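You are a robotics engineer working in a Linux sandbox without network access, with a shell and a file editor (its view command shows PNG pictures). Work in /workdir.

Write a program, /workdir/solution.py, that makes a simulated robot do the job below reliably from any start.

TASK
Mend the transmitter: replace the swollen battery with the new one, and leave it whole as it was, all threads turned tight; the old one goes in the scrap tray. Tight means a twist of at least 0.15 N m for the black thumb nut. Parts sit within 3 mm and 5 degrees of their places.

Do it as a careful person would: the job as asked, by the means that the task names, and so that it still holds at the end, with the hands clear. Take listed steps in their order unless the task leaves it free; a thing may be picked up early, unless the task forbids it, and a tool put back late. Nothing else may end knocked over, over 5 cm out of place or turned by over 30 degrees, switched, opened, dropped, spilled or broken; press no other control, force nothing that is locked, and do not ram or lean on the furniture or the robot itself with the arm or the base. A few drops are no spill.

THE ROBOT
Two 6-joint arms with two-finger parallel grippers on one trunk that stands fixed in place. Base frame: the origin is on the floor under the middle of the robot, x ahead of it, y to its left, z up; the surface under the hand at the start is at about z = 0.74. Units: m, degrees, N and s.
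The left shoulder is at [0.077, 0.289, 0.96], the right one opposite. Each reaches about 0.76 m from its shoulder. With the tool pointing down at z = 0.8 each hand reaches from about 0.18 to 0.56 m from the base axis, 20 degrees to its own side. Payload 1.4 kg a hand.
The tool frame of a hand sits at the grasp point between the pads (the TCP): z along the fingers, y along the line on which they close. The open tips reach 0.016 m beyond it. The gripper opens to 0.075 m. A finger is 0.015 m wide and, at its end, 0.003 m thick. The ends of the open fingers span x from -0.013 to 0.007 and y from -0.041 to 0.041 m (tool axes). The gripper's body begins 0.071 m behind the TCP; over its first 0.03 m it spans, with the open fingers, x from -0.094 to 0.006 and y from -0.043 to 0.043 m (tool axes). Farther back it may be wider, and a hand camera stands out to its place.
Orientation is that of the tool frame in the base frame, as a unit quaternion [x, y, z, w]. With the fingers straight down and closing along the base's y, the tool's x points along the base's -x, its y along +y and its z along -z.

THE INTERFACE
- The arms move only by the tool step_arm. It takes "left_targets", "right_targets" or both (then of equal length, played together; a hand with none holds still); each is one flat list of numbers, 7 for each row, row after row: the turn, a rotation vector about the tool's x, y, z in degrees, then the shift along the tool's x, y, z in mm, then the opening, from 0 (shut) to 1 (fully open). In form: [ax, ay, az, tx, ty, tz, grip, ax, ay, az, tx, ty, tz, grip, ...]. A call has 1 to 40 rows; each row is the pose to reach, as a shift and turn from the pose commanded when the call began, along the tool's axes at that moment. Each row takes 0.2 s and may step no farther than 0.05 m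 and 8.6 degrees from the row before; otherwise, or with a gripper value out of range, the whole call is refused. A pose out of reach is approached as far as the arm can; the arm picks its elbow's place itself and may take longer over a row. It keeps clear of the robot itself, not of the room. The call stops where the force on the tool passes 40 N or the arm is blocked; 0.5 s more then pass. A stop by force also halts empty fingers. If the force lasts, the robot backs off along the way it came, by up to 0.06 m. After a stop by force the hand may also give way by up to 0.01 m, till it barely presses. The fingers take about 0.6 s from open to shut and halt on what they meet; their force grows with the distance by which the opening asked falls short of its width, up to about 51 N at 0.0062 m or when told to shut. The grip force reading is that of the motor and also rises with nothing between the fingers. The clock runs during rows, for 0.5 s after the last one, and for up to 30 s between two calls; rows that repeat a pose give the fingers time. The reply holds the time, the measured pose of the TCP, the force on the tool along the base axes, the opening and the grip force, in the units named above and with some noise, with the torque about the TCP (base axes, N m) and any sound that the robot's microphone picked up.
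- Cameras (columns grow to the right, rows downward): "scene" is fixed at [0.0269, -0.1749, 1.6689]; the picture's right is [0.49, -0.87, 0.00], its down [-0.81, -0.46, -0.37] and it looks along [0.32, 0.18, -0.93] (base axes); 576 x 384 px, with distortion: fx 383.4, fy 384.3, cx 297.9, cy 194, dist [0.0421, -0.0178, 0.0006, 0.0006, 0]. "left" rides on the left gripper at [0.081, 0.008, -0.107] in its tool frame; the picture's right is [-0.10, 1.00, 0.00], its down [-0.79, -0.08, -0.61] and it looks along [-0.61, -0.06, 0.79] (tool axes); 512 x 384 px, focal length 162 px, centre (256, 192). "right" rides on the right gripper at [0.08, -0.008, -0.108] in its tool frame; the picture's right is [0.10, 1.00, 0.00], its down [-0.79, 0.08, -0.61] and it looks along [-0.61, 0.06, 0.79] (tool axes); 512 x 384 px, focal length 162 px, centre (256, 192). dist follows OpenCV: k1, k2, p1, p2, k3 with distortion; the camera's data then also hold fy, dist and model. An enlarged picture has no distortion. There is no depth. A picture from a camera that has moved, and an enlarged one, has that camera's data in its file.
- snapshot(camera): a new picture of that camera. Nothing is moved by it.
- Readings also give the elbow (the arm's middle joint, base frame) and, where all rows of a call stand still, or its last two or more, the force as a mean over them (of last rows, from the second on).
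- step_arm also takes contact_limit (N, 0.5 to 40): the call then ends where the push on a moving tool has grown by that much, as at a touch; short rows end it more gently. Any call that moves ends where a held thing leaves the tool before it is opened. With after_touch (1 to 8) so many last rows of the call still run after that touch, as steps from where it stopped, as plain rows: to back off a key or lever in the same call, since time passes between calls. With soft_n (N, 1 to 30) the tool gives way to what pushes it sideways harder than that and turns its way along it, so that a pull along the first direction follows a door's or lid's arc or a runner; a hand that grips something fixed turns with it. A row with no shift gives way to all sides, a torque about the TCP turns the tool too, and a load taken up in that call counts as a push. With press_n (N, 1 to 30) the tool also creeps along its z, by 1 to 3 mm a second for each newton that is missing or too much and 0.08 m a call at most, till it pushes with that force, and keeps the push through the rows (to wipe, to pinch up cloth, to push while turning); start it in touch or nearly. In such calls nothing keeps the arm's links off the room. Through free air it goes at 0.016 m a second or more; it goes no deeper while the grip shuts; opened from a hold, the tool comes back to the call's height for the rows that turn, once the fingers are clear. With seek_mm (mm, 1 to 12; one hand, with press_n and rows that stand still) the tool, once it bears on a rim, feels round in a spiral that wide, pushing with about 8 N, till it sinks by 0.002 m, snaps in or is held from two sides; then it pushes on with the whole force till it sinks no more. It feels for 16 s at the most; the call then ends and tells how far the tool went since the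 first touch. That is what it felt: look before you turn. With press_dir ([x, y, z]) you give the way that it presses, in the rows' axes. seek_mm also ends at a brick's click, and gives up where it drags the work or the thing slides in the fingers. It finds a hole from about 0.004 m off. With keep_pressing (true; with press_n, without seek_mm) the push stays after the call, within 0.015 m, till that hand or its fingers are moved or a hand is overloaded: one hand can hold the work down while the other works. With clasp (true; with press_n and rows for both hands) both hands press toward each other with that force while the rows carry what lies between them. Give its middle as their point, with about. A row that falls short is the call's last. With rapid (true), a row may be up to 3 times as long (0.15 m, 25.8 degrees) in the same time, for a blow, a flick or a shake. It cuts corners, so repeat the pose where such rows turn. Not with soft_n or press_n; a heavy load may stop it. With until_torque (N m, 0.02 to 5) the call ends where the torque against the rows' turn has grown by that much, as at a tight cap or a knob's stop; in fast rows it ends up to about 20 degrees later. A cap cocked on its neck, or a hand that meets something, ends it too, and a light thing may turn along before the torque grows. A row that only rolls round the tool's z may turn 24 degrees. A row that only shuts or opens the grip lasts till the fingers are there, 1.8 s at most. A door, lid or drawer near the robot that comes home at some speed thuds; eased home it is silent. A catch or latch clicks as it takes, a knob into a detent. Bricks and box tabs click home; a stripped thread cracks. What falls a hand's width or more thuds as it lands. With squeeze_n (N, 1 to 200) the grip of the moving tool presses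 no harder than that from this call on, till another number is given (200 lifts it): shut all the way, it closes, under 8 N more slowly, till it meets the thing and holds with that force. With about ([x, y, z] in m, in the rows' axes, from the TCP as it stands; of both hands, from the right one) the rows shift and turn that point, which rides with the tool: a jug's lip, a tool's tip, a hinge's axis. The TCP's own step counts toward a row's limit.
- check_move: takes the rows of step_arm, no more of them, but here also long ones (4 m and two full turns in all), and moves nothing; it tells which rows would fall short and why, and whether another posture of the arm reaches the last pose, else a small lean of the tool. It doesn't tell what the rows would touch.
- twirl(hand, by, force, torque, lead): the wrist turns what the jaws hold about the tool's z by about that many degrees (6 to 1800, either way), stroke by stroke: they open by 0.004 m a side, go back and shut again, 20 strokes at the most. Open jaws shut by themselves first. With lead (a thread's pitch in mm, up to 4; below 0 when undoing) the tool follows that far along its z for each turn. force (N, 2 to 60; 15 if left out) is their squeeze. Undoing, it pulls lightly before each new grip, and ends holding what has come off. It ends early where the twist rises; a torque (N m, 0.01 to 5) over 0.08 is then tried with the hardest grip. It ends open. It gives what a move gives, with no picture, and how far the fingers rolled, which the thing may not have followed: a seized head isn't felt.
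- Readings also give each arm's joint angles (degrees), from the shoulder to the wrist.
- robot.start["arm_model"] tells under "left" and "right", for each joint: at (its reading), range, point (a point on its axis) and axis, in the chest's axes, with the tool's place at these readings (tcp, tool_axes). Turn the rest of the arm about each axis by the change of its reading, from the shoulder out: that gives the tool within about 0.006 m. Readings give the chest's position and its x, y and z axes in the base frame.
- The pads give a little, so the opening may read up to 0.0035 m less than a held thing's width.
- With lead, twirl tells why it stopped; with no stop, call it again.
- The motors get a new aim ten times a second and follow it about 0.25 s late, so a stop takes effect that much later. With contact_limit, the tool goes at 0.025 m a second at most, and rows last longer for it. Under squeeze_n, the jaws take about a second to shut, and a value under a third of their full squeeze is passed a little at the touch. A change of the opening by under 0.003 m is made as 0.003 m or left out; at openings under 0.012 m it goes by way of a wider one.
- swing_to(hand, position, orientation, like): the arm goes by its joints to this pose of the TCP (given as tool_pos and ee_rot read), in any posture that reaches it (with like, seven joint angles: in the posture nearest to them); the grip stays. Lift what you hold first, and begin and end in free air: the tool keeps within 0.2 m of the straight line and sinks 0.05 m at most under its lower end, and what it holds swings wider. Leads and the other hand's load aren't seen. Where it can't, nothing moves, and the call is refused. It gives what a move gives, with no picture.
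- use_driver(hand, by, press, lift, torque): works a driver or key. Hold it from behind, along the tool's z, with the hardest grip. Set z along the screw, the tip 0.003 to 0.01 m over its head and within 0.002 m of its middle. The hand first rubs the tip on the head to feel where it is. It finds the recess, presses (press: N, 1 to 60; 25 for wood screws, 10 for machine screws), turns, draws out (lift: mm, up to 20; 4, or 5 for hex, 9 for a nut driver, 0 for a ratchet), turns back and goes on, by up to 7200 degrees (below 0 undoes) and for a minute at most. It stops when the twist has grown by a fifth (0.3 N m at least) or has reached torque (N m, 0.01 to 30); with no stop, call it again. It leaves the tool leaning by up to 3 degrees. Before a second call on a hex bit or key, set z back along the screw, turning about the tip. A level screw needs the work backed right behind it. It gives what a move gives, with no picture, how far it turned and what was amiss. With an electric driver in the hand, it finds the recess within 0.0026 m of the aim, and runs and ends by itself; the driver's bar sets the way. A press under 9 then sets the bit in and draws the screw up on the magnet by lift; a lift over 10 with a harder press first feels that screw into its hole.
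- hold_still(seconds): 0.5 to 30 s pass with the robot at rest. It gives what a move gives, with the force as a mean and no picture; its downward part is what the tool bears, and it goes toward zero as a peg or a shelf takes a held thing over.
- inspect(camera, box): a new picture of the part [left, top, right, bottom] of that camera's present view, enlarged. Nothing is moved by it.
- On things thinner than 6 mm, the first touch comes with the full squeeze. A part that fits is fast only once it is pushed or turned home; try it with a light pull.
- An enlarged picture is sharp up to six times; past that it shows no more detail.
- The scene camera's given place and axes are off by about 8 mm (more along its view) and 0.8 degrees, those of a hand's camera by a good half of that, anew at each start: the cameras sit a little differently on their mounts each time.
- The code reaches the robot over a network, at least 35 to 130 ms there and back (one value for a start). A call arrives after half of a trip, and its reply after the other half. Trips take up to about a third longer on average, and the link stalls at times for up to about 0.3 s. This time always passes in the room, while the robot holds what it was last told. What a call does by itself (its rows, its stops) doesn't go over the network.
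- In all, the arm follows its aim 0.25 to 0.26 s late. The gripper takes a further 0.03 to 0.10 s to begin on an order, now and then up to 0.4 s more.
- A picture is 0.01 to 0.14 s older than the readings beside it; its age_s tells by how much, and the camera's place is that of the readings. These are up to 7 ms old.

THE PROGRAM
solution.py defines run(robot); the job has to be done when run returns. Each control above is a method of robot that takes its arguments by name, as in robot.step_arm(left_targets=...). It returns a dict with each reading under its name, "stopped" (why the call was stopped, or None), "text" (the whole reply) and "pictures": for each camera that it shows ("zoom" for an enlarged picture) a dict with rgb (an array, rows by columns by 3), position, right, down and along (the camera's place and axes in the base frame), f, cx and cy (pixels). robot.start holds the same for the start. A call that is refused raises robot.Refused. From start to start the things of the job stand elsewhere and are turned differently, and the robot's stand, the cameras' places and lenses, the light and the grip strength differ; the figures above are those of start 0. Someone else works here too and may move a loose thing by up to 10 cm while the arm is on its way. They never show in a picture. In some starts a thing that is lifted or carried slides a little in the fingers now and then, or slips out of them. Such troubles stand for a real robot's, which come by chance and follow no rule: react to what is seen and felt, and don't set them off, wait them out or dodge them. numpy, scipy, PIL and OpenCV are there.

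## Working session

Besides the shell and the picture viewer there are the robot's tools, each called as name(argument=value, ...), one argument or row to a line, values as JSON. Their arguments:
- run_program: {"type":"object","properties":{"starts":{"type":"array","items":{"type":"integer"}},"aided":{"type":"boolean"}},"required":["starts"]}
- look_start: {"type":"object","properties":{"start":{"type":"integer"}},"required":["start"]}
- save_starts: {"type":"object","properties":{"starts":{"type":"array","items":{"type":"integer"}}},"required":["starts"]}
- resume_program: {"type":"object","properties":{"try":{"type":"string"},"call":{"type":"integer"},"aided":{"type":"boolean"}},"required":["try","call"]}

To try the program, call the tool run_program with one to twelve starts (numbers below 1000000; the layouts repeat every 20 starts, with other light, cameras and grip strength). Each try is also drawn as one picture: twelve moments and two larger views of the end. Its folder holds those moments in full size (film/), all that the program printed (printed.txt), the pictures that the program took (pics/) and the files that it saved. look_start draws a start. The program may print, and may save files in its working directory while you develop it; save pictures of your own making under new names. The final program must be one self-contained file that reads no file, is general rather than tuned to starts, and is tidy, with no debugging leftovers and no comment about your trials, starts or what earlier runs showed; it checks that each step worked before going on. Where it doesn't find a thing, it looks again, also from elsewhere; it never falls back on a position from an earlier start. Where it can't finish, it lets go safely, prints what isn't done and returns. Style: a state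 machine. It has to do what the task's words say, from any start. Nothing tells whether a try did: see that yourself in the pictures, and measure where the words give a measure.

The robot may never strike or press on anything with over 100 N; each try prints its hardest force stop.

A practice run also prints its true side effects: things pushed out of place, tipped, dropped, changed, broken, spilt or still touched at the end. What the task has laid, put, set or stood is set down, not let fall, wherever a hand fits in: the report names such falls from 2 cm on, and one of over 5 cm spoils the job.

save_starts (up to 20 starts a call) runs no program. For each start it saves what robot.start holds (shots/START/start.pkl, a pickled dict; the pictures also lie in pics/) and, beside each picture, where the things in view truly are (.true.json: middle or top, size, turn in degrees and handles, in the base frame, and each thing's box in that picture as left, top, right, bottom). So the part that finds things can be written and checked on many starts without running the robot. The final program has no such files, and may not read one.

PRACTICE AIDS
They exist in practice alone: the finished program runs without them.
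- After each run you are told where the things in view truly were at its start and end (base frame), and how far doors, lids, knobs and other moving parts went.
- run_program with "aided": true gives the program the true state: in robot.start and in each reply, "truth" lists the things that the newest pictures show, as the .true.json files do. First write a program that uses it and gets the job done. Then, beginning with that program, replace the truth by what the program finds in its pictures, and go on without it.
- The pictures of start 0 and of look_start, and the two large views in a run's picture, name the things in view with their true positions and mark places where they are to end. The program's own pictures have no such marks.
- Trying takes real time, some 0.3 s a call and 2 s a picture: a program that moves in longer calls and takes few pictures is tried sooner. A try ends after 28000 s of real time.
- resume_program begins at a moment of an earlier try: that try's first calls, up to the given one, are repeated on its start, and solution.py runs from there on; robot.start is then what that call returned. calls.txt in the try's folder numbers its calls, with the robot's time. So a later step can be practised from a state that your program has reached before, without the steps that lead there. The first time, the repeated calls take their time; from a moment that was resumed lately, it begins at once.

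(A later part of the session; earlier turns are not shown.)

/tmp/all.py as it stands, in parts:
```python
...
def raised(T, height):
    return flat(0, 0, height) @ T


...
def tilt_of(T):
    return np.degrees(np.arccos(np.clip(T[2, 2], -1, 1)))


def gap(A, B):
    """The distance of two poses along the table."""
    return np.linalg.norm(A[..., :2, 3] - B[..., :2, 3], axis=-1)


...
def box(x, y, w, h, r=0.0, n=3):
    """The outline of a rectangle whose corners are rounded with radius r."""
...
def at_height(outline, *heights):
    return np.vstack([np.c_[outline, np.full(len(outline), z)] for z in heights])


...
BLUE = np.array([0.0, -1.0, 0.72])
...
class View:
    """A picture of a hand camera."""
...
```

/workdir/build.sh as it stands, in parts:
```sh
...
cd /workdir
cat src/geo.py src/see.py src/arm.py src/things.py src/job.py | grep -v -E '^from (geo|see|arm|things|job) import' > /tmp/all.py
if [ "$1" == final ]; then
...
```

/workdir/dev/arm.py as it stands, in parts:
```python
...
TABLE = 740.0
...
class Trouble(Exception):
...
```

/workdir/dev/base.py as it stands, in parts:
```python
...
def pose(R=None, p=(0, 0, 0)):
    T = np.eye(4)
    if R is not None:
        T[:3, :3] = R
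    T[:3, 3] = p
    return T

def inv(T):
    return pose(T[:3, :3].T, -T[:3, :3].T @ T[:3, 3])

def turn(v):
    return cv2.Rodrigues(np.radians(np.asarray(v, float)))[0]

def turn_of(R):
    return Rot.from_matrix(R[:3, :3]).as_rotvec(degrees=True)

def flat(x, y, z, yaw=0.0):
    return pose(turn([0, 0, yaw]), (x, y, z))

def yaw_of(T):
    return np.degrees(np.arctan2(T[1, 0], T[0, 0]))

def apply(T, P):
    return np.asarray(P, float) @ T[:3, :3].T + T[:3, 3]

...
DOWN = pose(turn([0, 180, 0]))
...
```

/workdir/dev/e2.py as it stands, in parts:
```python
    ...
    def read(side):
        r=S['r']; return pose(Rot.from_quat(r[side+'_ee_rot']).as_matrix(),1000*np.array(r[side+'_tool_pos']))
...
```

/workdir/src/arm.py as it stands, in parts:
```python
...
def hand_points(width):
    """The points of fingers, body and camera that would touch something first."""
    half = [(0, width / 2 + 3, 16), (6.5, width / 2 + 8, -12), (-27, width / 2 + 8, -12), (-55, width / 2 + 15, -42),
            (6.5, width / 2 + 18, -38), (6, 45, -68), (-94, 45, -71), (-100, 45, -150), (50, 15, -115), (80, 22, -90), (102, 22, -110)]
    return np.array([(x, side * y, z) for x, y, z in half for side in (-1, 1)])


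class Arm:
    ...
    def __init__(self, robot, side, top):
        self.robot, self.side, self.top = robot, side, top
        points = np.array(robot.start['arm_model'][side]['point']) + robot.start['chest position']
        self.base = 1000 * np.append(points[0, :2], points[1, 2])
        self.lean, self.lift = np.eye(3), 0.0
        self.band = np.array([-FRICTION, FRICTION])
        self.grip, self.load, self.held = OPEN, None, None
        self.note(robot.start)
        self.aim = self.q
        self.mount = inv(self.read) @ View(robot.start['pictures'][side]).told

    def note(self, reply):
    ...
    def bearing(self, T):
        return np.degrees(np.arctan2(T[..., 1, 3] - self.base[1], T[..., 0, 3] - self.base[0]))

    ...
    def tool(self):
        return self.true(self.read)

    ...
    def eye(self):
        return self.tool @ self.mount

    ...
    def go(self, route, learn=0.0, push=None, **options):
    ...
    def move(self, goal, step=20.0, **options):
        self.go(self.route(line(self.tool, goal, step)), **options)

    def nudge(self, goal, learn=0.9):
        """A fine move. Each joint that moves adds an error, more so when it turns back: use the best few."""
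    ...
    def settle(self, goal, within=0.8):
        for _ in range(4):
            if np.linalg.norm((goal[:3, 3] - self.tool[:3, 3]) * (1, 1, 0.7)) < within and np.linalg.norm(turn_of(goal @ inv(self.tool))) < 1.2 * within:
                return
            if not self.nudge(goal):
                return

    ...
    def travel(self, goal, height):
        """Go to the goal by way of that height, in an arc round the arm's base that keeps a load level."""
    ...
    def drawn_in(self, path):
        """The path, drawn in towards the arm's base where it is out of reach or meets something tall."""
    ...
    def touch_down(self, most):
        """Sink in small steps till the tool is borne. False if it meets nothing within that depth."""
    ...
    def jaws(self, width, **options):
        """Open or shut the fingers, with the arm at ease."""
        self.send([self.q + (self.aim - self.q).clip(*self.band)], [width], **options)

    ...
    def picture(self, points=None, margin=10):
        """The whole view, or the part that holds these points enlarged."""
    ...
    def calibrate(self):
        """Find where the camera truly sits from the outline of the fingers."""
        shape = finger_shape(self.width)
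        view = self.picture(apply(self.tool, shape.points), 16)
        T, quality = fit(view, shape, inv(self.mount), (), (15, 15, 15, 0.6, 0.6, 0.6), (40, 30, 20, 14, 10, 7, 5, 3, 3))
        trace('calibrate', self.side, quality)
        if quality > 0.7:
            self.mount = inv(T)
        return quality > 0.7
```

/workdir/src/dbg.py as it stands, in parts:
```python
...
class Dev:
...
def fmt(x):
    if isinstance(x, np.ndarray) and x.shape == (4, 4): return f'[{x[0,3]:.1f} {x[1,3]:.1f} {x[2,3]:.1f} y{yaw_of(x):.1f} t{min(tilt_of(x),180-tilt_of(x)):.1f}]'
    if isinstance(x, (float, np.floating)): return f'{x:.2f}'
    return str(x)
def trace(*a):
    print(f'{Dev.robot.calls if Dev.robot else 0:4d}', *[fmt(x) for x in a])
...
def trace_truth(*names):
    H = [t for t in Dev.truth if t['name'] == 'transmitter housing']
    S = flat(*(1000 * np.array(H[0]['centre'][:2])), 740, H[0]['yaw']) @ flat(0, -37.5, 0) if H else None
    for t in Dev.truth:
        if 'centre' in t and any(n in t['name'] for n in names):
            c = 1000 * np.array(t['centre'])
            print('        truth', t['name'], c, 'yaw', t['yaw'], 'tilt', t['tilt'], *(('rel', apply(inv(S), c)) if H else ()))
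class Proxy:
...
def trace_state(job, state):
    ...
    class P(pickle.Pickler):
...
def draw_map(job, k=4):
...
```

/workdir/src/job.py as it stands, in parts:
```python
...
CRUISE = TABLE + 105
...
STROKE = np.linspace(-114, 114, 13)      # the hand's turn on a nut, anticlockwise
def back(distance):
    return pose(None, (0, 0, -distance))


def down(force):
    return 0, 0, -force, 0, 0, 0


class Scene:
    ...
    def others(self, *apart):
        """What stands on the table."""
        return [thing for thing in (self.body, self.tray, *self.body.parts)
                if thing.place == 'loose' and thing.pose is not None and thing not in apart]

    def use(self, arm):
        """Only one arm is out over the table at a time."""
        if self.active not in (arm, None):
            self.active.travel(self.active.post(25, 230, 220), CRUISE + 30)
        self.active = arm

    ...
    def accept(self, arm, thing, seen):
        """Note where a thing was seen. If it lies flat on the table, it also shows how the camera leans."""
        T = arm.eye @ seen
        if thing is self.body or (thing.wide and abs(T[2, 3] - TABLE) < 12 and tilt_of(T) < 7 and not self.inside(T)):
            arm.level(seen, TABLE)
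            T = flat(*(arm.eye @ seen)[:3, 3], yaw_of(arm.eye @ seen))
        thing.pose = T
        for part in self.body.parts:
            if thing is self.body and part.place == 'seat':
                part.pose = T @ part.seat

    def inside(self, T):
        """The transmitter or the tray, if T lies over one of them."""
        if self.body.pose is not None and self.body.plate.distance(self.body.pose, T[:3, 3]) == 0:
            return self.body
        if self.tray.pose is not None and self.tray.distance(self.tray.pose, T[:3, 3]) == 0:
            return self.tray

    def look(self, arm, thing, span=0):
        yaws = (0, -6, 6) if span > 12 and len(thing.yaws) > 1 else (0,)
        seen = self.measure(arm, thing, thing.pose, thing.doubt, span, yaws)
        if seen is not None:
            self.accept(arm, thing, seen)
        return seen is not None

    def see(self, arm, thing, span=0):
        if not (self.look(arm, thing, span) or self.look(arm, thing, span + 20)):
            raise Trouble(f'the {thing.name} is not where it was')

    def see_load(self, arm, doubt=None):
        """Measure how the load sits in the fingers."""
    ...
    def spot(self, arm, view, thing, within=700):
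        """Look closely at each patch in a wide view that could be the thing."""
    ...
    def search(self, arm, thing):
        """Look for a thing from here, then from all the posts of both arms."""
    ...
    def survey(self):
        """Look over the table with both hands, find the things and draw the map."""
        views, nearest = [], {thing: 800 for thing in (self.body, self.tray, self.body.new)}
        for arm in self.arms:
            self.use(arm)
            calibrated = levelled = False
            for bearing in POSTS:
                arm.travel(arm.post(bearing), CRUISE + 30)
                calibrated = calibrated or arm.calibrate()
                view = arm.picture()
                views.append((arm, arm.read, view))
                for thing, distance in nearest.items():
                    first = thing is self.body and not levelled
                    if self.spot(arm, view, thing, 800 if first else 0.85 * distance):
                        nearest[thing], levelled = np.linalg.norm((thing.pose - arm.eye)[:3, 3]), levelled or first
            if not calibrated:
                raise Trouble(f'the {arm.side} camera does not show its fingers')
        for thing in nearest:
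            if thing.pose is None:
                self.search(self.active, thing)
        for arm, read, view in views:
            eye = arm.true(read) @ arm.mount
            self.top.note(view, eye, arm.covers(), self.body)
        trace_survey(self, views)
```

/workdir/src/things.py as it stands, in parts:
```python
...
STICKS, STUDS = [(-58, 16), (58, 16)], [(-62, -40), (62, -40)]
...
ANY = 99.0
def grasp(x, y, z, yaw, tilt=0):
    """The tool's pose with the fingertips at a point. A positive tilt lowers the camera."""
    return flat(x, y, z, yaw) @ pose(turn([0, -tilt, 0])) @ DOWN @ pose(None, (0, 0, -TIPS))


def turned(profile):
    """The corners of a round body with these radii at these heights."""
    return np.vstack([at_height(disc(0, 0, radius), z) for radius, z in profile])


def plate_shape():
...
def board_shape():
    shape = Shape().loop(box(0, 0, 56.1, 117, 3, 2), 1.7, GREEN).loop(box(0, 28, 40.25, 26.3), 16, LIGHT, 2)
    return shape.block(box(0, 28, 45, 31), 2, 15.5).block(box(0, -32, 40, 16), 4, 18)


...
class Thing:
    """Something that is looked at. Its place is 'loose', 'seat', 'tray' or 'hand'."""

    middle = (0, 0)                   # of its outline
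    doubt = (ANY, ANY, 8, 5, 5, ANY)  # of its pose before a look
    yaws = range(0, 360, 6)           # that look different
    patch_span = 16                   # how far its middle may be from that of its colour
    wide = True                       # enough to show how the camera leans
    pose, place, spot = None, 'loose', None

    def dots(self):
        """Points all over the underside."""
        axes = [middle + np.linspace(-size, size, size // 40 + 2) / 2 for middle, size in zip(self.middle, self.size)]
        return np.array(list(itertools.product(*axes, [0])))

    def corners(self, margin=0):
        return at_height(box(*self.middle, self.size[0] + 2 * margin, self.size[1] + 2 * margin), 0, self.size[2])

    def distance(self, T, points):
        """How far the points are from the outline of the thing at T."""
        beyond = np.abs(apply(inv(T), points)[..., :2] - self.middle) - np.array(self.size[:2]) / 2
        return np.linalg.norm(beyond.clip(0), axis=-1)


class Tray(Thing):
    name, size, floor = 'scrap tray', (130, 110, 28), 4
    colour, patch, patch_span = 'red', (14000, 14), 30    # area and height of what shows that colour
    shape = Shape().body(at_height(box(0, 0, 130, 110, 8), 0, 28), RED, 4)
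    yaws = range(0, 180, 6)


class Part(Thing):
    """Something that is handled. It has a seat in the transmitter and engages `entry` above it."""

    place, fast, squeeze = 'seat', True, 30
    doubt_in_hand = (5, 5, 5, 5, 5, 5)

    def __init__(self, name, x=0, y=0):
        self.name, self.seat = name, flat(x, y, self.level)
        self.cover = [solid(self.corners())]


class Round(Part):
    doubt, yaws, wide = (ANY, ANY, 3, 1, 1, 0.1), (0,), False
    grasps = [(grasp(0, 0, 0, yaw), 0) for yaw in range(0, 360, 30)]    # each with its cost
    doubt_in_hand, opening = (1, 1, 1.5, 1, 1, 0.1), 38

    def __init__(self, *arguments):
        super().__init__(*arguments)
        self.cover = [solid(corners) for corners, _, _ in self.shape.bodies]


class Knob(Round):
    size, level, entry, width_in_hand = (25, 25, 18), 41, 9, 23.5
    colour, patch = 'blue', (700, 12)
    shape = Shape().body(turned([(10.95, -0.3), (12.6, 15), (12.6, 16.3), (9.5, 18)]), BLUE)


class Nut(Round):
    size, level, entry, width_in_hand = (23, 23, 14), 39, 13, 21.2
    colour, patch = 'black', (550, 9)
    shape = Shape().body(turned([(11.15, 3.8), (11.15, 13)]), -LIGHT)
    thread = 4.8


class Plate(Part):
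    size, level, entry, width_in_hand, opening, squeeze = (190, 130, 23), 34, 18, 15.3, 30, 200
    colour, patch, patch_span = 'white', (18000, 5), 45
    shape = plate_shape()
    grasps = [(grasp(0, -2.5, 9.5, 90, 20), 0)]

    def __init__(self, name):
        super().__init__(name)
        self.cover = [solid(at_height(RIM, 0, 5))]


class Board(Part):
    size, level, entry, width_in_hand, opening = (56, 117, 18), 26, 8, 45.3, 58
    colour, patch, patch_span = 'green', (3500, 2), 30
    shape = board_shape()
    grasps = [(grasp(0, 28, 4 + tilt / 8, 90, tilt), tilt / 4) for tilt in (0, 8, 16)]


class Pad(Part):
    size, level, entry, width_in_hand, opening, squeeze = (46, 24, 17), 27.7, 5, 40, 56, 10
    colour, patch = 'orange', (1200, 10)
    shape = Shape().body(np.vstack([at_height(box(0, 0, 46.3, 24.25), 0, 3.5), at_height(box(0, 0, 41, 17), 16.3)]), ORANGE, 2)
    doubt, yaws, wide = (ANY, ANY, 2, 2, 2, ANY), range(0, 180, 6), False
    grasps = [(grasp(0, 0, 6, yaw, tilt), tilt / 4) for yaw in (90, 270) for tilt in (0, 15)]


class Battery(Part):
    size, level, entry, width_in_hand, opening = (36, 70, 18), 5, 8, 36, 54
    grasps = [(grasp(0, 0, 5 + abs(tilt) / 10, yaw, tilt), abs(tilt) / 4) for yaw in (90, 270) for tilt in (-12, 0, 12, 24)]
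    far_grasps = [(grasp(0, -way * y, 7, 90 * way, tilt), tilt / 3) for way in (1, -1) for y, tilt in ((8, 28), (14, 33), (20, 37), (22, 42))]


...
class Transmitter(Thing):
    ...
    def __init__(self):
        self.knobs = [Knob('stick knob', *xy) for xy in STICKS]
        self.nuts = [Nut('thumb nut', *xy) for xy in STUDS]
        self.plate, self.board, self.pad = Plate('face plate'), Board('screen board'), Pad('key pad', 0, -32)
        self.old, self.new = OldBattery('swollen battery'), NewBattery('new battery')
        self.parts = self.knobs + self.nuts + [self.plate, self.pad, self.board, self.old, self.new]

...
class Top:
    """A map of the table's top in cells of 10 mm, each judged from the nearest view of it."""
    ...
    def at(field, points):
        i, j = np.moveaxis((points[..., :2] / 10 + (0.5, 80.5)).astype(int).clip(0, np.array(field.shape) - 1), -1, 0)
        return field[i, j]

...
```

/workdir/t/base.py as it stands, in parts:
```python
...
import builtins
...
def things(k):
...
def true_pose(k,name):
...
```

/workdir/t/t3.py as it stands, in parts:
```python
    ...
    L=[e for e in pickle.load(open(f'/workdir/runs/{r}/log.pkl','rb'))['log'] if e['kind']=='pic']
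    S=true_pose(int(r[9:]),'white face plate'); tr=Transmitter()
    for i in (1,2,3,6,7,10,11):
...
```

View /workdir/m.png

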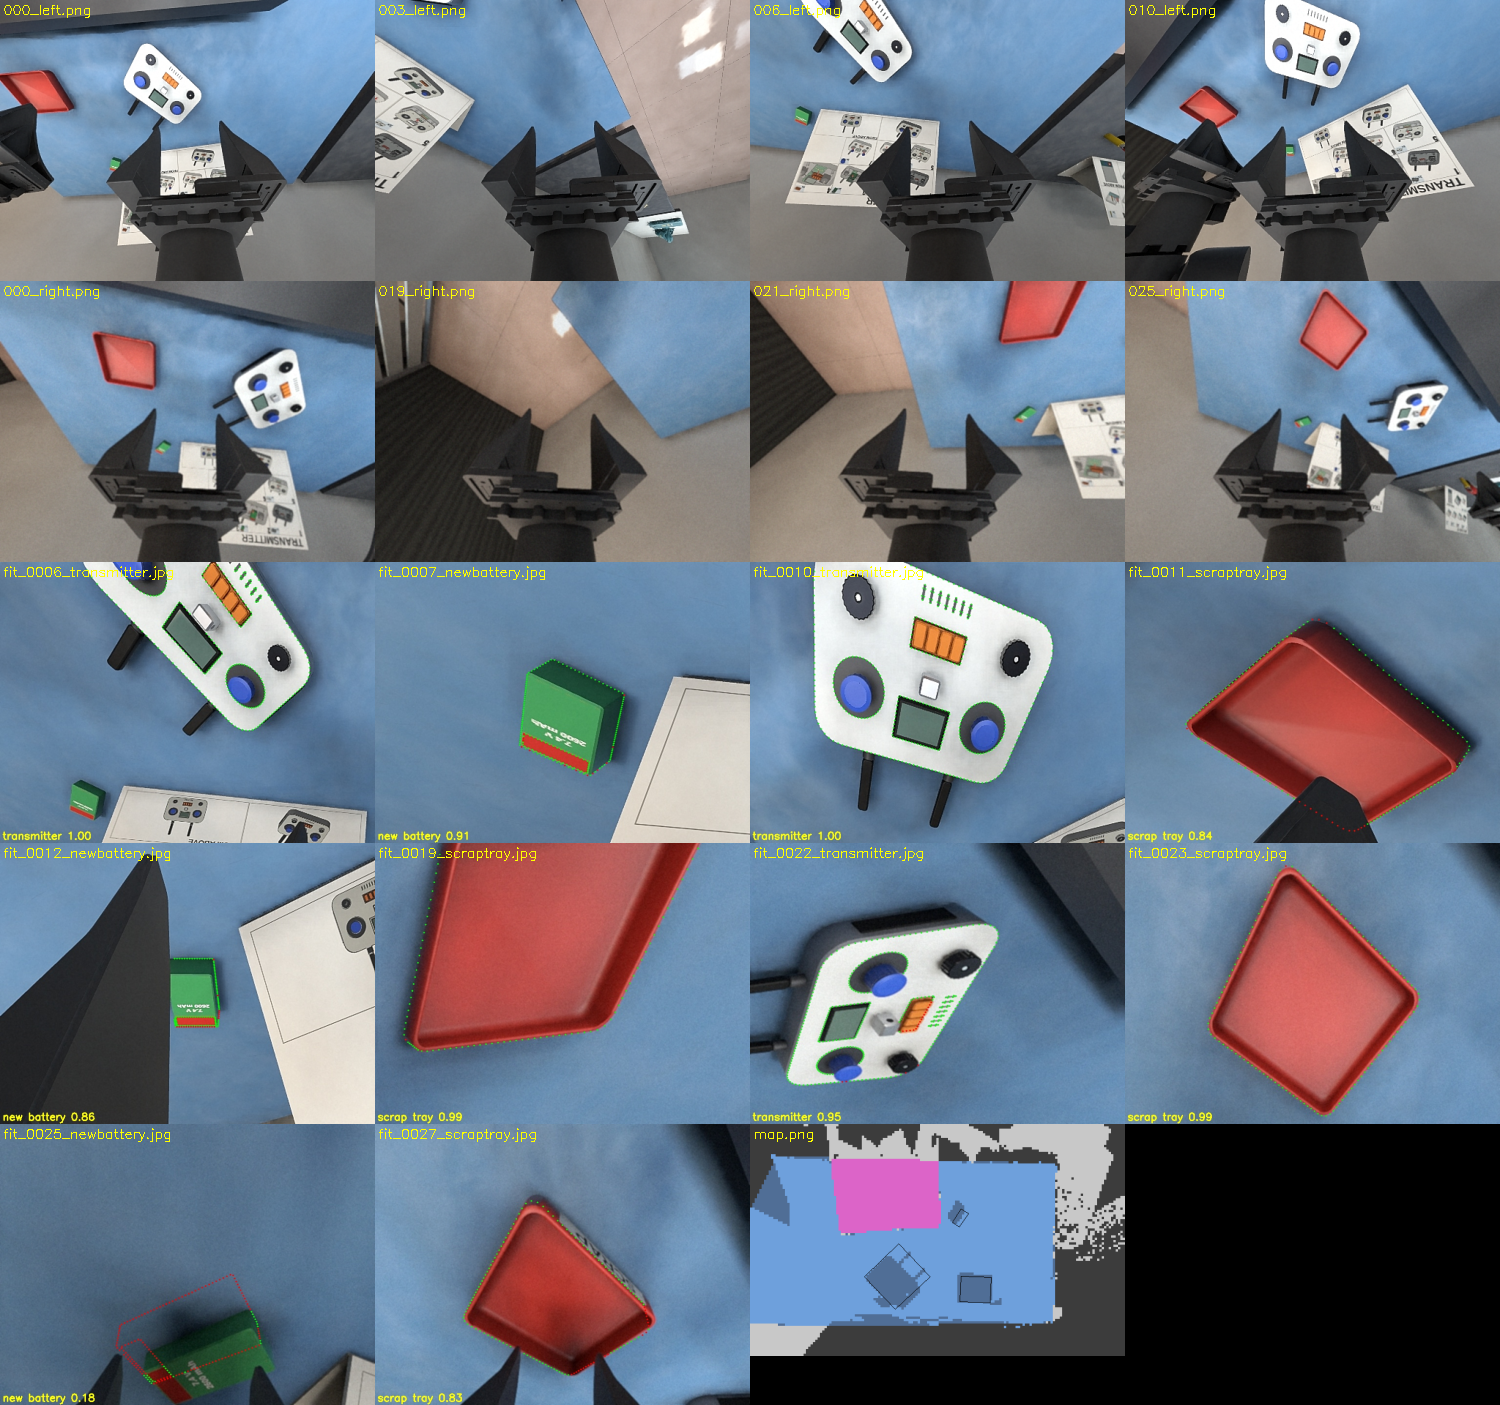

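```bash
cd /workdir && python3 - <<'E'
s=open('src/arm.py').read()
s=s.replace('''        trace('calibrate', self.side, quality)
        if quality > 0.7:
            self.mount = inv(T)
        return quality > 0.7''','''        trace('calibrate', self.side, quality)
        if quality > self.mount_quality:
            self.mount, self.mount_quality = inv(T), quality''')
s=s.replace("        self.mount = inv(self.read) @ View(robot.start['pictures'][side]).told\n","        self.mount, self.mount_quality = inv(self.read) @ View(robot.start['pictures'][side]).told, 0.5\n")
open('src/arm.py','w').write(s)
s=open('src/job.py').read()
s=s.replace('''            calibrated = levelled = False
''','''            arm.calibrate()
            levelled = False
''').replace('''                calibrated = calibrated or arm.calibrate()
''','''                if arm.mount_quality < 0.85:
                    arm.calibrate()
''').replace('''            if not calibrated:
                raise Trouble(f'the {arm.side} camera does not show its fingers')
''','')
s=s.replace("if thing is self.body or (thing.wide and abs(T[2, 3] - TABLE) < 12 and tilt_of(T) < 7 and not self.inside(T)):",
"if thing is self.body or (seen[2, 3] < thing.sight and abs(T[2, 3] - TABLE) < 12 and tilt_of(T) < 7 and not self.inside(T)):")
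s+='''

class Planner(Scene):
    """Chooses arms, grasps and places by what they cost."""

    def strain(self, arm, tools, *apart):
        """The cost of working at each tool pose: infinite where the joints or the hand lack room."""
        spare = np.minimum(arm.spare(tools), arm.spare(tools @ back(30)))
        points = apply(tools, hand_points(50))
        clear = (spare > 4) & self.top.clear(points) & (points[..., 4:, 2] > TABLE + 10).all(-1)
        for thing in self.others(*apart):
            clear &= ((thing.distance(thing.pose, points) > 6) | (points[..., 2] > TABLE + thing.size[2] + 4)).all(-1)
        return np.where(clear, 100 / spare.clip(4, 25), np.inf)

    def crowding(self, thing, poses):
        """The cost of laying a thing at each pose: infinite where it has no room."""
        points = apply(poses, thing.dots())
        room = np.minimum(Top.at(self.top.to_edge, points) - 20, Top.at(self.top.to_tall, points) - 10)
        taken = [(other, other.pose) for other in self.others(thing)]
        taken += [(part, part.spot) for part in self.body.parts if part is not thing and part.spot is not None]
        for other, T in taken:
            room = np.minimum(room, other.distance(T, points))
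        room = room.min(-1)
        return np.where(room > 14, (28 - room).clip(0), np.inf)

    def spots(self, arm, part):
        """The free poses of a part on the table near an arm, and their costs."""
        cells = Top.CELLS[::2, ::2].reshape(-1, 3)
        radius = np.linalg.norm(cells[:, :2] - arm.base[:2], axis=1)
        x, y, z = cells[(radius > 240) & (radius < 540)].T
        poses = flat(x[:, None], y[:, None], TABLE, np.arange(0, 360, 30)).reshape(-1, 4, 4)
        costs = self.crowding(part, poses)
        return poses[costs < np.inf], costs[costs < np.inf]

    def goals(self, arm, part, to):
        """The poses at which a part may end, and their costs."""
        if to == 'table':
            poses, costs = self.spots(arm, part)
            other, = (other for other in self.arms if other is not arm)
            shared = (540 - np.linalg.norm(poses[:, :2, 3] - other.base[:2], axis=1)).clip(0)
            return poses, costs + gap(poses, self.body.pose) / 25 + shared / 12
        if to == 'tray':
            return flat(*self.tray.pose[:2, 3], TABLE + self.tray.floor, np.arange(0, 360, 15)), np.zeros(24)
        turns = np.arange(0, 360, 30) if isinstance(part, Round) else np.zeros(1)
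        return self.body.pose @ part.seat @ flat(0, 0, 0, turns), 0 * turns

    def puts(self, arm, part, to, goals, grip):
        """The cost of putting the part at each goal with this grasp."""
        poses, costs = goals
        host = {'seat': self.body, 'tray': self.tray}.get(to)
        return costs + self.strain(arm, poses @ grip, part, host) * (2 if to == 'seat' else 1)

    def picks(self, arm, part, grasps):
        """The grasps that the arm can take on the part, the cheapest first."""
        host = self.inside(part.pose)
        options = [(cost + self.strain(arm, part.pose @ grip, part, host), grip) for grip, cost in grasps]
        return sorted((option for option in options if option[0] < np.inf), key=lambda option: option[0])

    def choose(self, part, to):
        """The arm, grasp, destination and goals for an errand, or for its first leg if it needs two."""
        arms = self.arms if isinstance(part, Battery) else [self.worker]
        ends = {arm: self.goals(arm, part, to) for arm in arms}
        options = [(np.inf,)]
        for arm in arms:
            for cost, grip in self.picks(arm, part, part.grasps + part.far_grasps * (to != 'seat'))[:3 if to == 'table' else None]:
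                options.append((cost + self.puts(arm, part, to, ends[arm], grip).min(initial=np.inf), arm, grip, to, ends[arm]))
        if min(option[0] for option in options) > (30 if to != 'table' else 1000):
            lasts = [(arm, grip, cost + self.puts(arm, part, to, ends[arm], grip).min(initial=np.inf)) for arm in arms for grip, cost in part.grasps]
            for arm in self.arms:
                picks = self.picks(arm, part, part.grasps + part.far_grasps)[:3]
                if picks:
                    poses, costs = self.spots(arm, part)
                    seconds = [cost + self.strain(second, poses @ grip, part) for second, grip, cost in lasts if cost < np.inf]
                    goals = poses, costs + np.min(seconds + [costs + np.inf], 0) + gap(poses, part.pose) / 100
                    options += [(10 + cost + self.puts(arm, part, 'table', goals, grip).min(initial=np.inf), arm, grip, 'table', goals) for cost, grip in picks]
        cost, *plan = min(options, key=lambda option: option[0])
        if cost == np.inf:
            raise Trouble(f'no way is seen to bring the {part.name} to the {to}')
        trace('plan', part.name, to, cost, plan[0].side, plan[1], plan[2])
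        return plan

    def labour(self, arm, poses):
        """The worst strain of the work on the transmitter at each pose."""
        worst = []
        for part in (self.body.plate, self.body.board, self.body.old):
            worst.append(np.min([self.strain(arm, poses @ part.seat @ grip, *self.others()) for grip, _ in part.grasps[:4]], 0))
        for part in self.body.knobs + self.body.nuts:
            seats = poses @ part.seat
            turns = [flat(*np.moveaxis(seats[..., :3, 3], -1, 0), arm.bearing(seats) + yaw) @ grasp(0, 0, 6, 0) for yaw in (-75, 0, 75)]
            strains = [self.strain(arm, tools, *self.others()) for tools in turns]
            worst.append(np.max(strains, 0) if isinstance(part, Nut) else np.min(strains, 0))
        return np.max(worst, 0)

    def workplace(self):
        """The arm that is to do the work, and where the transmitter has to stand for it."""
        body = self.body
        strain, arm = min(((self.labour(arm, body.pose), arm) for arm in self.arms), key=lambda option: option[0])
        trace('labour', [self.labour(arm, body.pose).round(1) for arm in self.arms])
        if strain < 9:
            return arm, body.pose
        x, y, yaw = (axis.ravel() for axis in np.meshgrid(np.arange(-200, 101, 20), np.arange(-200, 201, 20), np.arange(-60, 61, 15)))
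        poses, halfway = (flat(body.pose[0, 3] + k * x, body.pose[1, 3] + k * y, TABLE, yaw_of(body.pose) + k * yaw) for k in (1, 0.5))
        costs = self.crowding(body, poses) / 2 + np.hypot(x, y) / 12 + np.abs(yaw) / 8
        free = (costs < np.inf) & (self.crowding(body, halfway) <= max(14, self.crowding(body, body.pose)))
        poses, costs, options = poses[free], costs[free], [(3 * strain + 20, arm, body.pose)]
        for arm in self.arms:
            for cost, grip in self.picks(arm, body, body.grasps)[:2] * len(poses[:1]):
                total = cost + costs + 3 * self.labour(arm, poses) + self.strain(arm, poses @ grip, body)
                options.append((total.min(), arm, poses[total.argmin()]))
        cost, arm, goal = min(options, key=lambda option: option[0])
        trace('workplace', cost, arm.side, goal)
        if cost == np.inf:
            raise Trouble('the transmitter is out of reach')
        return arm, goal

    def reserve(self):
        """Keep places for the big parts before the small ones are laid down."""
        for part in (self.body.plate, self.body.board):
            goals = self.goals(self.worker, part, 'table')
            costs = self.puts(self.worker, part, 'table', goals, part.grasps[0][0])
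            if costs.min(initial=np.inf) == np.inf:
                raise Trouble(f'there is no room for the {part.name}')
            part.spot = goals[0][costs.argmin()]


class Job(Planner):
    """The state machine: each state is a method that returns the next one."""

    def __init__(self, robot):
        super().__init__(robot)
        self.worker = self.home = self.bench = None
        self.arm = self.part = self.to = self.grip = self.targets = None
        self.troubles = self.plans = 0

    def run(self, state):
        while state:
            trace_state(self, state)
            try:
                state = state()
            except Trouble as trouble:
                print(f'{state.__name__}: {trouble}')
                self.troubles += 1
                state = self.recover if self.troubles < 15 else self.finish if state != self.finish else None

    def errand(self):
        """The next part to handle and where it is to go."""
        body = self.body
        if body.old.place != 'tray' or body.new.place != 'seat':
            for part in body.knobs + body.nuts + [body.plate, body.board, body.old]:
                if part.place == 'seat' or part.place == 'loose' and self.inside(part.pose) is body:
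                    return part, 'tray' if part is body.old else 'table'
            return (body.old, 'tray') if body.old.place != 'tray' else (body.new, 'seat')
        for part in [body.board, body.pad, body.plate] + body.nuts + body.knobs:
            if part.place != 'seat' or not part.fast:
                return part, 'seat'
        return None, None

    # Before and after the work.

    def prepare(self):
        self.survey()
        self.home = self.body.pose
        self.worker, self.bench = self.workplace()
        return self.slide if gap(self.bench, self.home) > 0 else self.lay_out

    def slide(self):
        """Take the transmitter by its lug and slide it to the bench, bearing half of its weight."""
        arm, body = self.worker, self.body
        self.use(arm)
        options = [(cost + self.strain(arm, self.bench @ grip, body), grip) for cost, grip in self.picks(arm, body, body.grasps)]
        cost, grip = min(options + [(np.inf, None)], key=lambda option: option[0])
        if cost == np.inf:
            raise Trouble('the lug is out of reach')
        arm.grip = body.opening
        arm.travel(body.pose @ grip @ back(45), CRUISE)
        self.see(arm, body, 30)
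        self.reach(arm, body, grip)
        for _ in range(3):
            goal = self.bench @ inv(body.pose) @ arm.tool
            way = (goal - arm.tool)[:2, 3]
            arm.move(goal, 7, push=(*(3 * way / np.linalg.norm(way)), 3, 0, 0, 0))
            body.pose = arm.tool @ inv(grip)
            self.see(arm, body, 10)
            if gap(body.pose, self.bench) < 10:
                break
        arm.jaws(body.opening)
        arm.move(arm.tool @ back(45))
        self.see(arm, body, 10)
        return self.lay_out if self.errand()[0] else self.finish

    def lay_out(self):
        self.reserve()
        trace_map(self)
        return self.plan

    def finish(self):
        for arm in self.arms:
            self.use(arm)
        part, to = self.errand()
        print(f'Not done: the {part.name} has not come to the {to}.' if part else 'The battery is changed.')

    # Fetching a part.

    def plan(self):
        self.part, to = self.errand()
        if self.part is None:
            self.bench = self.home
            moved = gap(self.body.pose, self.home) > 30 or abs(yaw_of(inv(self.home) @ self.body.pose)) > 15
            return self.slide if moved else self.finish
        self.arm, self.grip, self.to, self.targets = self.choose(self.part, to)
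        return self.approach

    def approach(self):
        arm, part, before = self.arm, self.part, self.part.pose
        self.use(arm)
        arm.grip = part.opening
        arm.travel(arm.drawn_in((part.pose @ self.grip @ back(part.size[2] + 25))[None])[0], CRUISE)
        thing = self.body if part.place == 'seat' else part
        if not self.look(arm, thing, 30):
            self.search(arm, thing)
            return self.plan
        if gap(before, part.pose) > 25 or arm.spare(part.pose @ self.grip) < 4:
            return self.plan
        if part.place == 'seat' and isinstance(part, Round):
            if isinstance(part, Knob):
                return self.pry if self.to != 'seat' else self.press
            return self.unscrew if self.to != 'seat' else self.screw
        return self.pick

    def reach(self, arm, thing, grip):
        """Lower the open fingers round a thing and shut them on it."""
        host = self.body if thing.place == 'seat' else thing
        arm.move(thing.pose @ grip @ back(thing.size[2] * (thing is not self.body) + 4), 12)
        self.see(arm, host)
        arm.settle(thing.pose @ grip @ back(thing.size[2] * (thing is not self.body) + 4), 1.5)
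        if isinstance(thing, Round) and thing.place == 'loose':
            arm.move(thing.pose @ grip @ back(5), 6)
            arm.touch_down(15)
        else:
            arm.move(thing.pose @ grip, 6)
            arm.settle(thing.pose @ grip, 1.2)
        arm.jaws(0, squeeze_n=thing.squeeze)
        if abs(arm.width - thing.width_in_hand) > 3:
            raise Trouble(f'the fingers have missed the {thing.name}')

    def take(self, T):
        """Note that the fingers hold the part, which is at T."""
        arm, part = self.arm, self.part
        arm.load, arm.held, part.place, part.fast = part, inv(arm.tool) @ T, 'hand', not isinstance(part, Round)

    def pick(self):
        arm, part = self.arm, self.part
        self.reach(arm, part, self.grip)
        self.take(arm.tool @ inv(self.grip) if isinstance(part, Round) and part.place == 'loose' else part.pose)
        if isinstance(part, Round):
            self.see_load(arm, (5, 1, 0.3, 1, 1, 0.1))
        arm.move(raised(arm.tool, part.entry + 6), 4)
        self.see_load(arm)
        return self.carry

    def pry(self):
        """Lever a knob off its stick: the fingertips bear on the plate, so that the housing stays down."""
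        arm, knob = self.arm, self.part
        yaw = yaw_of(self.grip @ DOWN)

        def hold(height, tilt=0):
            return knob.pose @ flat(0, 0, 16.5 + height, yaw) @ pose(turn([0, -tilt, 0])) @ DOWN @ pose(None, (5, 0, 2))

        arm.move(hold(2), 10)
        self.see(arm, self.body)
        arm.settle(hold(0))
        arm.jaws(0, squeeze_n=25)
        if abs(arm.width - knob.width_in_hand) > 3:
            raise Trouble('the fingers have missed the knob')
        for tilt in (7, 12, 18):
            arm.move(hold(0, tilt), push=down(1))
            if 'pop' in arm.reply['text']:
                break
        else:
            raise Trouble('the knob does not come off')
        arm.move(hold(6, tilt / 2))
        self.take(raised(knob.pose, 7))
        arm.move(hold(25, tilt / 2), 10)
        self.see_load(arm, (3, 1, 3, 1, 1, 0.1))
        return self.carry

    def stroke(self, way):
        """The joints for one turn of the hand on the nut, corrected by a look at both ends and the middle."""
        arm, nut, routes = self.arm, self.part, []
        yaws = arm.bearing(nut.pose) + way * STROKE

        def poses(yaws):
            return flat(*nut.pose[:3, 3], yaws) @ grasp(0, 0, 5, 0)

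        for k in (12, 6, 0):
            arm.go(arm.route(poses(np.linspace(arm.q[0] + arm.q[5], yaws[k], 8))), learn=0.3, rapid=True)
            self.see(arm, self.body, 6)
            routes.append(arm.route(poses(yaws)))
        weights = [np.interp(np.arange(13), (0, 6, 12), row) for row in np.eye(3)[::-1]]
        return list(np.einsum('rk,rkj->kj', weights, routes))

    def grip_nut(self, route):
        arm = self.arm
        arm.go(route[::-1][np.abs(np.array(route)[::-1, 5] - arm.q[5]).argmin():], rapid=True)
        arm.jaws(0, squeeze_n=25)
        if abs(arm.width - self.part.width_in_hand) > 3:
            raise Trouble('the fingers have missed the nut')

    def unscrew(self):
        arm, nut = self.arm, self.part
        arm.move(nut.pose @ self.grip @ back(5), 10)
        for count in range(16):
            if count % 5 == 0:
                route = self.stroke(1)
            self.grip_nut(route)
            arm.go(route[1:], rapid=True)
            if count >= 9:
                self.see(arm, self.body, 6)
                low = arm.tool[2, 3]
                arm.move(raised(arm.tool, 6), 3)
                self.see(arm, self.body, 6)
                trace('rise', arm.tool[2, 3] - low)
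                if arm.tool[2, 3] - low > 3:
                    self.take(raised(nut.pose, nut.thread + arm.tool[2, 3] - low))
                    arm.move(raised(arm.tool, 14), 5)
                    self.see_load(arm, (3, 1, 2, 1, 1, 0.1))
                    return self.carry
                arm.go(route[-1:])
            arm.jaws(nut.opening)
        raise Trouble('the nut does not come off')

    # Delivering it.

    def carry(self):
        arm, part = self.arm, self.part
        goals = self.targets
        if self.to == 'table' and part.spot is not None and self.puts(arm, part, 'table', (part.spot, 0), inv(arm.held)) < np.inf:
            goals = part.spot[None], np.zeros(1)
        costs = self.puts(arm, part, self.to, goals, inv(arm.held))
        if costs.min(initial=np.inf) == np.inf:
            raise Trouble(f'the {part.name} cannot be brought to the {self.to} in this grasp')
        self.goal = goals[0][costs.argmin()]
        arm.travel(arm.drawn_in((raised(self.goal, part.lead_in if self.to == 'seat' else 35) @ inv(arm.held))[None])[0], CRUISE)
        return self.insert if self.to == 'seat' else self.set_down

    def set_down(self):
        arm, part = self.arm, self.part
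        self.see_load(arm)
        if self.to == 'tray':
            if not self.look(arm, self.tray, 40):
                self.search(arm, self.tray)
                self.targets = self.goals(arm, part, 'tray')
                return self.carry
            self.goal[:2, 3] = self.tray.pose[:2, 3]
        arm.move(raised(self.goal, 7) @ inv(arm.held), 10)
        if not arm.touch_down(30):
            raise Trouble(f'the {part.name} meets no ground')
        return self.release

    def offset(self, T):
        """The part's pose T in the frame of its seat; a round part may be turned any way."""
        T = inv(self.body.pose @ self.part.seat) @ T
        return T @ flat(0, 0, 0, -yaw_of(T)) if isinstance(self.part, Round) else T

    def above_seat(self, height):
        """The tool's pose that holds the load at that height over its seat."""
        arm = self.arm
        now = arm.tool @ arm.held
        return now @ inv(self.offset(now)) @ flat(0, 0, height) @ inv(arm.held)

    def align(self, height):
        arm, part = self.arm, self.part
        self.see(arm, self.body, 10)
        self.see_load(arm)
        for _ in range(7):
            error = apply(self.offset(arm.tool @ arm.held), part.keys) - part.keys - (0, 0, height)
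            trace('align', part.name, self.offset(arm.tool @ arm.held), np.abs(error).max(0))
            if np.linalg.norm(error[:, :2], axis=1).max() < 0.45 and np.abs(error[:, 2]).max() < 1.3:
                return
            if np.abs(error).max() > 5:
                arm.move(self.above_seat(height), 6, learn=0.3)
            elif not arm.nudge(self.above_seat(height)):
                return
            self.see(arm, self.body)

    def insert(self):
        arm, part = self.arm, self.part
        self.see(arm, self.body, 30)
        self.see_load(arm)
        arm.move(self.above_seat(part.entry + 8), 10, learn=0.3)
        for attempt in range(4):
            self.align(part.entry + 2.5)
            trace_truth(part.name[-5:])
            for height in (part.entry - 5, part.sunk):
                arm.move(self.above_seat(height), 1.5 if height == part.entry - 5 else 3, push=down(2))
                left = self.offset(arm.tool @ arm.held)[2, 3] - height
                trace('sunk', height, left)
                trace_look(self)
                if left > 1.5:
                    break
            else:
                return self.press if isinstance(part, Knob) else self.release
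            arm.move(raised(arm.tool, part.entry + 3 - height - left), 4)
        raise Trouble(f'the {part.name} does not go in')

    def release(self):
        arm, part = self.arm, self.part
        part.pose, arm.load, part.place, part.spot = arm.tool @ arm.held, None, 'loose', None
        arm.jaws(part.opening)
        arm.move(arm.tool @ back(part.size[2] + 12), 10)
        self.review(part)
        return self.plan

    def review(self, part):
        """Look where a part has come to lie, and name its place."""
        arm = self.arm
        host = self.inside(part.pose)
        if host is self.body and part is not self.body.plate:
            relative = inv(self.body.pose) @ part.pose
            self.see(arm, self.body)
            part.pose = self.body.pose @ relative
        self.see(arm, part, 6)
        host = self.inside(part.pose)
        if host is self.body:
            off = self.offset(part.pose)
            trace('review', off)
            trace_truth(part.name[-5:])
            if np.linalg.norm(off[:2, 3]) < 2.5 and off[2, 3] < part.sunk + 2 and np.linalg.norm(turn_of(off)) < 3:
                part.place, part.pose = 'seat', self.body.pose @ part.seat
        elif host is self.tray:
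            part.place = 'tray'

    def screw(self):
        raise SystemExit

    def press(self):
        raise SystemExit

    def recover(self):
        raise SystemExit
'''
open('src/job.py','w').write(s)

s=open('src/things.py').read()
s=s.replace("    wide = True                       # enough to show how the camera leans\n","    sight = 250                       # within which it shows how the camera leans\n")
s=s.replace("doubt, yaws, wide = (ANY, ANY, 3, 1, 1, 0.1), (0,), False","doubt, yaws, sight = (ANY, ANY, 3, 1, 1, 0.1), (0,), 0\n    keys = np.zeros((1, 3))")
s=s.replace("doubt, yaws, wide = (ANY, ANY, 2, 2, 2, ANY), range(0, 180, 6), False","doubt, yaws, sight = (ANY, ANY, 2, 2, 2, ANY), range(0, 180, 6), 0\n    keys = at_height(box(0, 0, 46, 24), 0)")
s=s.replace("    yaws = range(0, 180, 6)\n","    yaws, sight = range(0, 180, 6), 0\n")
s=s.replace("    doubt_in_hand = (5, 5, 5, 5, 5, 5)\n","    doubt_in_hand, far_grasps, sunk, lead_in = (5, 5, 5, 5, 5, 5), [], 0, 45\n")
s=s.replace("    thread = 4.8\n","    thread = sunk = 4.8\n")
s=s.replace("    shape = plate_shape()\n","    shape, keys = plate_shape(), at_height(STUDS, 0)\n")
s=s.replace("    shape = board_shape()\n","    shape, keys = board_shape(), at_height([(12, -53), (-22, 53)], 0)\n")
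s=s.replace("    far_grasps = [(grasp(0, -way","    keys = at_height(box(0, 0, 26, 50), 0)\n    far_grasps = [(grasp(0, -way")
s=s.replace("turned([(10.95, -0.3), (12.6, 15), (12.6, 16.3), (9.5, 18)]), BLUE)\n","turned([(10.95, -0.3), (12.6, 15), (12.6, 16.3), (9.5, 18)]), BLUE)\n    sunk = 3\n")
open('src/things.py','w').write(s)
E
cat >> src/dbg.py <<'E'
def trace_map(job): cv2.imwrite(f'map_{Dev.robot.calls:04d}.png', draw_map(job))
def trace_look(job):
    if Dev.truth:
        job.arm.picture(); trace_truth(job.part.name[-5:])
E
cat > t/t4.py <<'E'
# offline planning on the true layouts
from base import *
class R:
    Refused=KeyError; calls=0
def make(k):
    r=R(); r.start=pickle.load(open(f'/workdir/shots/{k}/start.pkl','rb')); j=Job(r)
    j.accept=None; b=j.body; b.pose=true_pose(k,'white face plate')
    for p in b.parts: p.pose=b.pose@p.seat
    b.new.pose=true_pose(k,'new battery'); j.tray.pose=true_pose(k,'scrap tray')
    C=Top.CELLS; near=min(200,j.tray.pose[0,3]-85)
    top=((C[...,0]>near)&(C[...,0]<850)&(C[...,1]>-500)&(C[...,1]<700)).astype(np.uint8)
    L=true_pose(k,'leaflet'); tall=np.zeros_like(top)
    if L is not None: P=np.abs(apply(inv(L),C)); tall=((P[...,0]<210)&(P[...,1]<97)).astype(np.uint8)
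    j.top.to_edge,j.top.to_tall=(10*cv2.distanceTransform(f,cv2.DIST_L2,5).clip(0,90) for f in (top,1-tall))
    return j
ims=[]
for k in (map(int,sys.argv[1:]) if len(sys.argv)>1 else range(20)):
    j=make(k); b=j.body; print('----',k); t=time.time()
    try:
        j.worker,b.pose=j.workplace()
        for p in b.parts:
            if p.place=='seat': p.pose=b.pose@p.seat
        j.reserve()
        import contextlib
        for p in b.knobs+b.nuts+[b.plate,b.board]:
            with contextlib.redirect_stdout(io.StringIO()): a,g,to,goals=j.choose(p,'table')
            p.pose=p.spot if p.spot is not None else goals[0][j.puts(a,p,to,goals,g).argmin()]; p.place='loose'; p.spot=None
        for p,to in ((b.old,'tray'),(b.new,'seat')):
            for leg in range(3):
                a,g,t2,goals=j.choose(p,to); p.pose=goals[0][j.puts(a,p,t2,goals,g).argmin()]; p.place='loose' if t2=='table' else t2
                if t2==to: break
                print('     relay',fmt(p.pose))
    except Trouble as e: print('TROUBLE',e)
    print('   cpu',round(time.time()-t,1)); ims.append(draw_map(j,3)[60:])
h=[np.hstack((ims+[ims[0]*0]*3)[i:i+3]) for i in range(0,len(ims),3)]; cv2.imwrite('/workdir/m.png',np.vstack(h))
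E
cd t && python3 t4.py 2>&1 | cut -c6-150
```

```text
0
labour [np.float64(8.2), np.float64(11.0)]
plan swollen battery tray 12.12 right [-0.0 -3.3 21.9 y-90.0 t12.0] tray
plan new battery seat 34.81 right [0.0 0.0 21.0 y90.0 t0.0] table
relay [280.0 -40.0 740.0 y-150.0 t0.0]
plan new battery seat 13.30 left [-0.0 -0.0 21.0 y-90.0 t0.0] seat
u 2.4
1
labour [np.float64(4.0), np.float64(inf)]
plan swollen battery tray 21.17 left [-0.0 -15.5 21.1 y-90.0 t28.0] tray
plan new battery seat 23.27 left [-0.0 -6.5 22.0 y-90.0 t24.0] seat
u 1.0
2
labour [np.float64(4.0), np.float64(inf)]
plan swollen battery tray 21.75 left [-0.0 -22.7 20.4 y-90.0 t33.0] tray
plan new battery seat 19.14 left [-0.0 -6.5 22.0 y-90.0 t24.0] seat
u 1.1
3
labour [np.float64(4.0), np.float64(inf)]
plan swollen battery tray 13.88 left [-0.0 -0.0 21.0 y-90.0 t0.0] tray
LE no way is seen to bring the new battery to the seat
u 0.9
4
labour [np.float64(7.7), np.float64(inf)]
plan swollen battery tray 25.29 left [-0.0 -32.7 18.9 y-90.0 t42.0] tray
plan new battery seat 43.44 right [-0.0 -6.5 22.0 y-90.0 t24.0] table
relay [360.0 20.0 740.0 y-90.0 t0.0]
plan new battery seat 15.90 left [-0.0 -3.3 21.9 y-90.0 t12.0] seat
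u 1.4
5
labour [np.float64(9.3), np.float64(inf)]
workplace 30.25 left [413.0 280.0 740.0 y-134.0 t0.0]
plan swollen battery tray 8.98 left [-0.0 -0.0 21.0 y-90.0 t0.0] tray
plan new battery seat 41.41 right [0.0 3.3 21.9 y90.0 t12.0] table
relay [280.0 40.0 740.0 y150.0 t0.0]
plan new battery seat 12.00 left [-0.0 -0.0 21.0 y-90.0 t0.0] seat
u 1.5
6
labour [np.float64(13.1), np.float64(inf)]
workplace 31.08 left [418.0 154.0 740.0 y-121.0 t0.0]
plan swollen battery tray 24.31 left [-0.0 -32.7 18.9 y-90.0 t42.0] tray
plan new battery seat 41.99 right [-0.0 -6.5 22.0 y-90.0 t24.0] table
relay [320.0 0.0 740.0 y-60.0 t0.0]
plan new battery seat 13.38 left [-0.0 -0.0 21.0 y-90.0 t0.0] seat
u 1.6
7
labour [np.float64(4.6), np.float64(inf)]
plan swollen battery tray 19.12 left [-0.0 -6.5 22.0 y-90.0 t24.0] tray
plan new battery seat 32.86 left [0.0 0.0 21.0 y90.0 t0.0] table
relay [420.0 100.0 740.0 y-30.0 t0.0]
plan new battery seat 12.27 left [-0.0 -0.0 21.0 y-90.0 t0.0] seat
u 1.5
8
labour [np.float64(4.9), np.float64(inf)]
plan swollen battery tray 10.31 left [-0.0 -0.0 21.0 y-90.0 t0.0] tray
plan new battery seat 38.33 right [0.0 0.0 21.0 y90.0 t0.0] table
relay [280.0 -140.0 740.0 y-150.0 t0.0]
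plan new battery seat 17.41 left [-0.0 -3.3 21.9 y-90.0 t12.0] seat
u 1.3
9
labour [np.float64(19.7), np.float64(inf)]
workplace 34.44 left [415.0 114.0 740.0 y-114.0 t0.0]
plan swollen battery tray 16.31 left [-0.0 -6.5 22.0 y-90.0 t24.0] tray
plan new battery seat 14.97 left [-0.0 -0.0 21.0 y-90.0 t0.0] seat
u 1.3
10
labour [np.float64(17.8), np.float64(10.6)]
workplace 31.12 left [343.0 80.0 740.0 y-69.0 t0.0]
plan swollen battery tray 12.60 right [-0.0 -3.3 21.9 y-90.0 t12.0] tray
plan new battery seat 40.64 right [0.0 6.5 22.0 y90.0 t24.0] table
relay [340.0 -80.0 740.0 y120.0 t0.0]
plan new battery seat 13.89 left [-0.0 -0.0 21.0 y-90.0 t0.0] seat
u 1.8
11
labour [np.float64(5.4), np.float64(inf)]
plan swollen battery tray 20.79 left [-0.0 -22.7 20.4 y-90.0 t33.0] tray
plan new battery seat 19.30 left [-0.0 -3.3 21.9 y-90.0 t12.0] seat
u 1.0
12
labour [np.float64(4.0), np.float64(inf)]
plan swollen battery tray 13.84 left [-0.0 -0.0 21.0 y-90.0 t0.0] tray
plan new battery seat 33.76 right [-0.0 -0.0 21.0 y-90.0 t0.0] table
relay [280.0 0.0 740.0 y-90.0 t0.0]
plan new battery seat 12.01 left [-0.0 -0.0 21.0 y-90.0 t0.0] seat
u 1.5
13
labour [np.float64(4.0), np.float64(inf)]
plan swollen battery tray 8.16 left [-0.0 -0.0 21.0 y-90.0 t0.0] tray
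plan new battery seat 19.68 left [-0.0 -6.5 22.0 y-90.0 t24.0] seat
u 1.1
14
labour [np.float64(8.8), np.float64(inf)]
plan swollen battery tray 12.43 left [-0.0 -0.0 21.0 y-90.0 t0.0] tray
plan new battery seat 57.36 right [-0.0 32.7 18.9 y90.0 t42.0] table
relay [340.0 80.0 740.0 y150.0 t0.0]
plan new battery seat 14.80 left [-0.0 -0.0 21.0 y-90.0 t0.0] seat
u 1.4
15
labour [np.float64(5.7), np.float64(20.1)]
plan swollen battery tray 10.72 right [-0.0 -0.0 21.0 y-90.0 t0.0] tray
plan new battery seat 35.84 right [-0.0 -6.5 22.0 y-90.0 t24.0] seat
u 1.3
16
labour [np.float64(inf), np.float64(inf)]
workplace 33.37 left [368.0 146.0 740.0 y-35.0 t0.0]
plan swollen battery tray 16.18 right [-0.0 -6.5 22.0 y-90.0 t24.0] tray
plan new battery seat 33.71 left [0.0 6.5 22.0 y90.0 t24.0] seat
u 2.2
17
labour [np.float64(4.0), np.float64(inf)]
plan swollen battery tray 13.12 left [-0.0 -0.0 21.0 y-90.0 t0.0] tray
plan new battery seat 13.48 left [-0.0 -0.0 21.0 y-90.0 t0.0] seat
u 0.8
18
labour [np.float64(4.0), np.float64(inf)]
plan swollen battery tray 9.89 left [-0.0 -0.0 21.0 y-90.0 t0.0] tray
plan new battery seat 12.00 left [-0.0 -0.0 21.0 y-90.0 t0.0] seat
u 0.9
19
labour [np.float64(inf), np.float64(inf)]
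workplace 46.95 left [362.0 170.0 740.0 y-28.0 t0.0]
plan swollen battery tray 17.42 right [-0.0 -6.5 22.0 y-90.0 t24.0] tray
plan new battery seat 25.09 right [-0.0 -6.5 22.0 y-90.0 t24.0] seat
u 1.5
```

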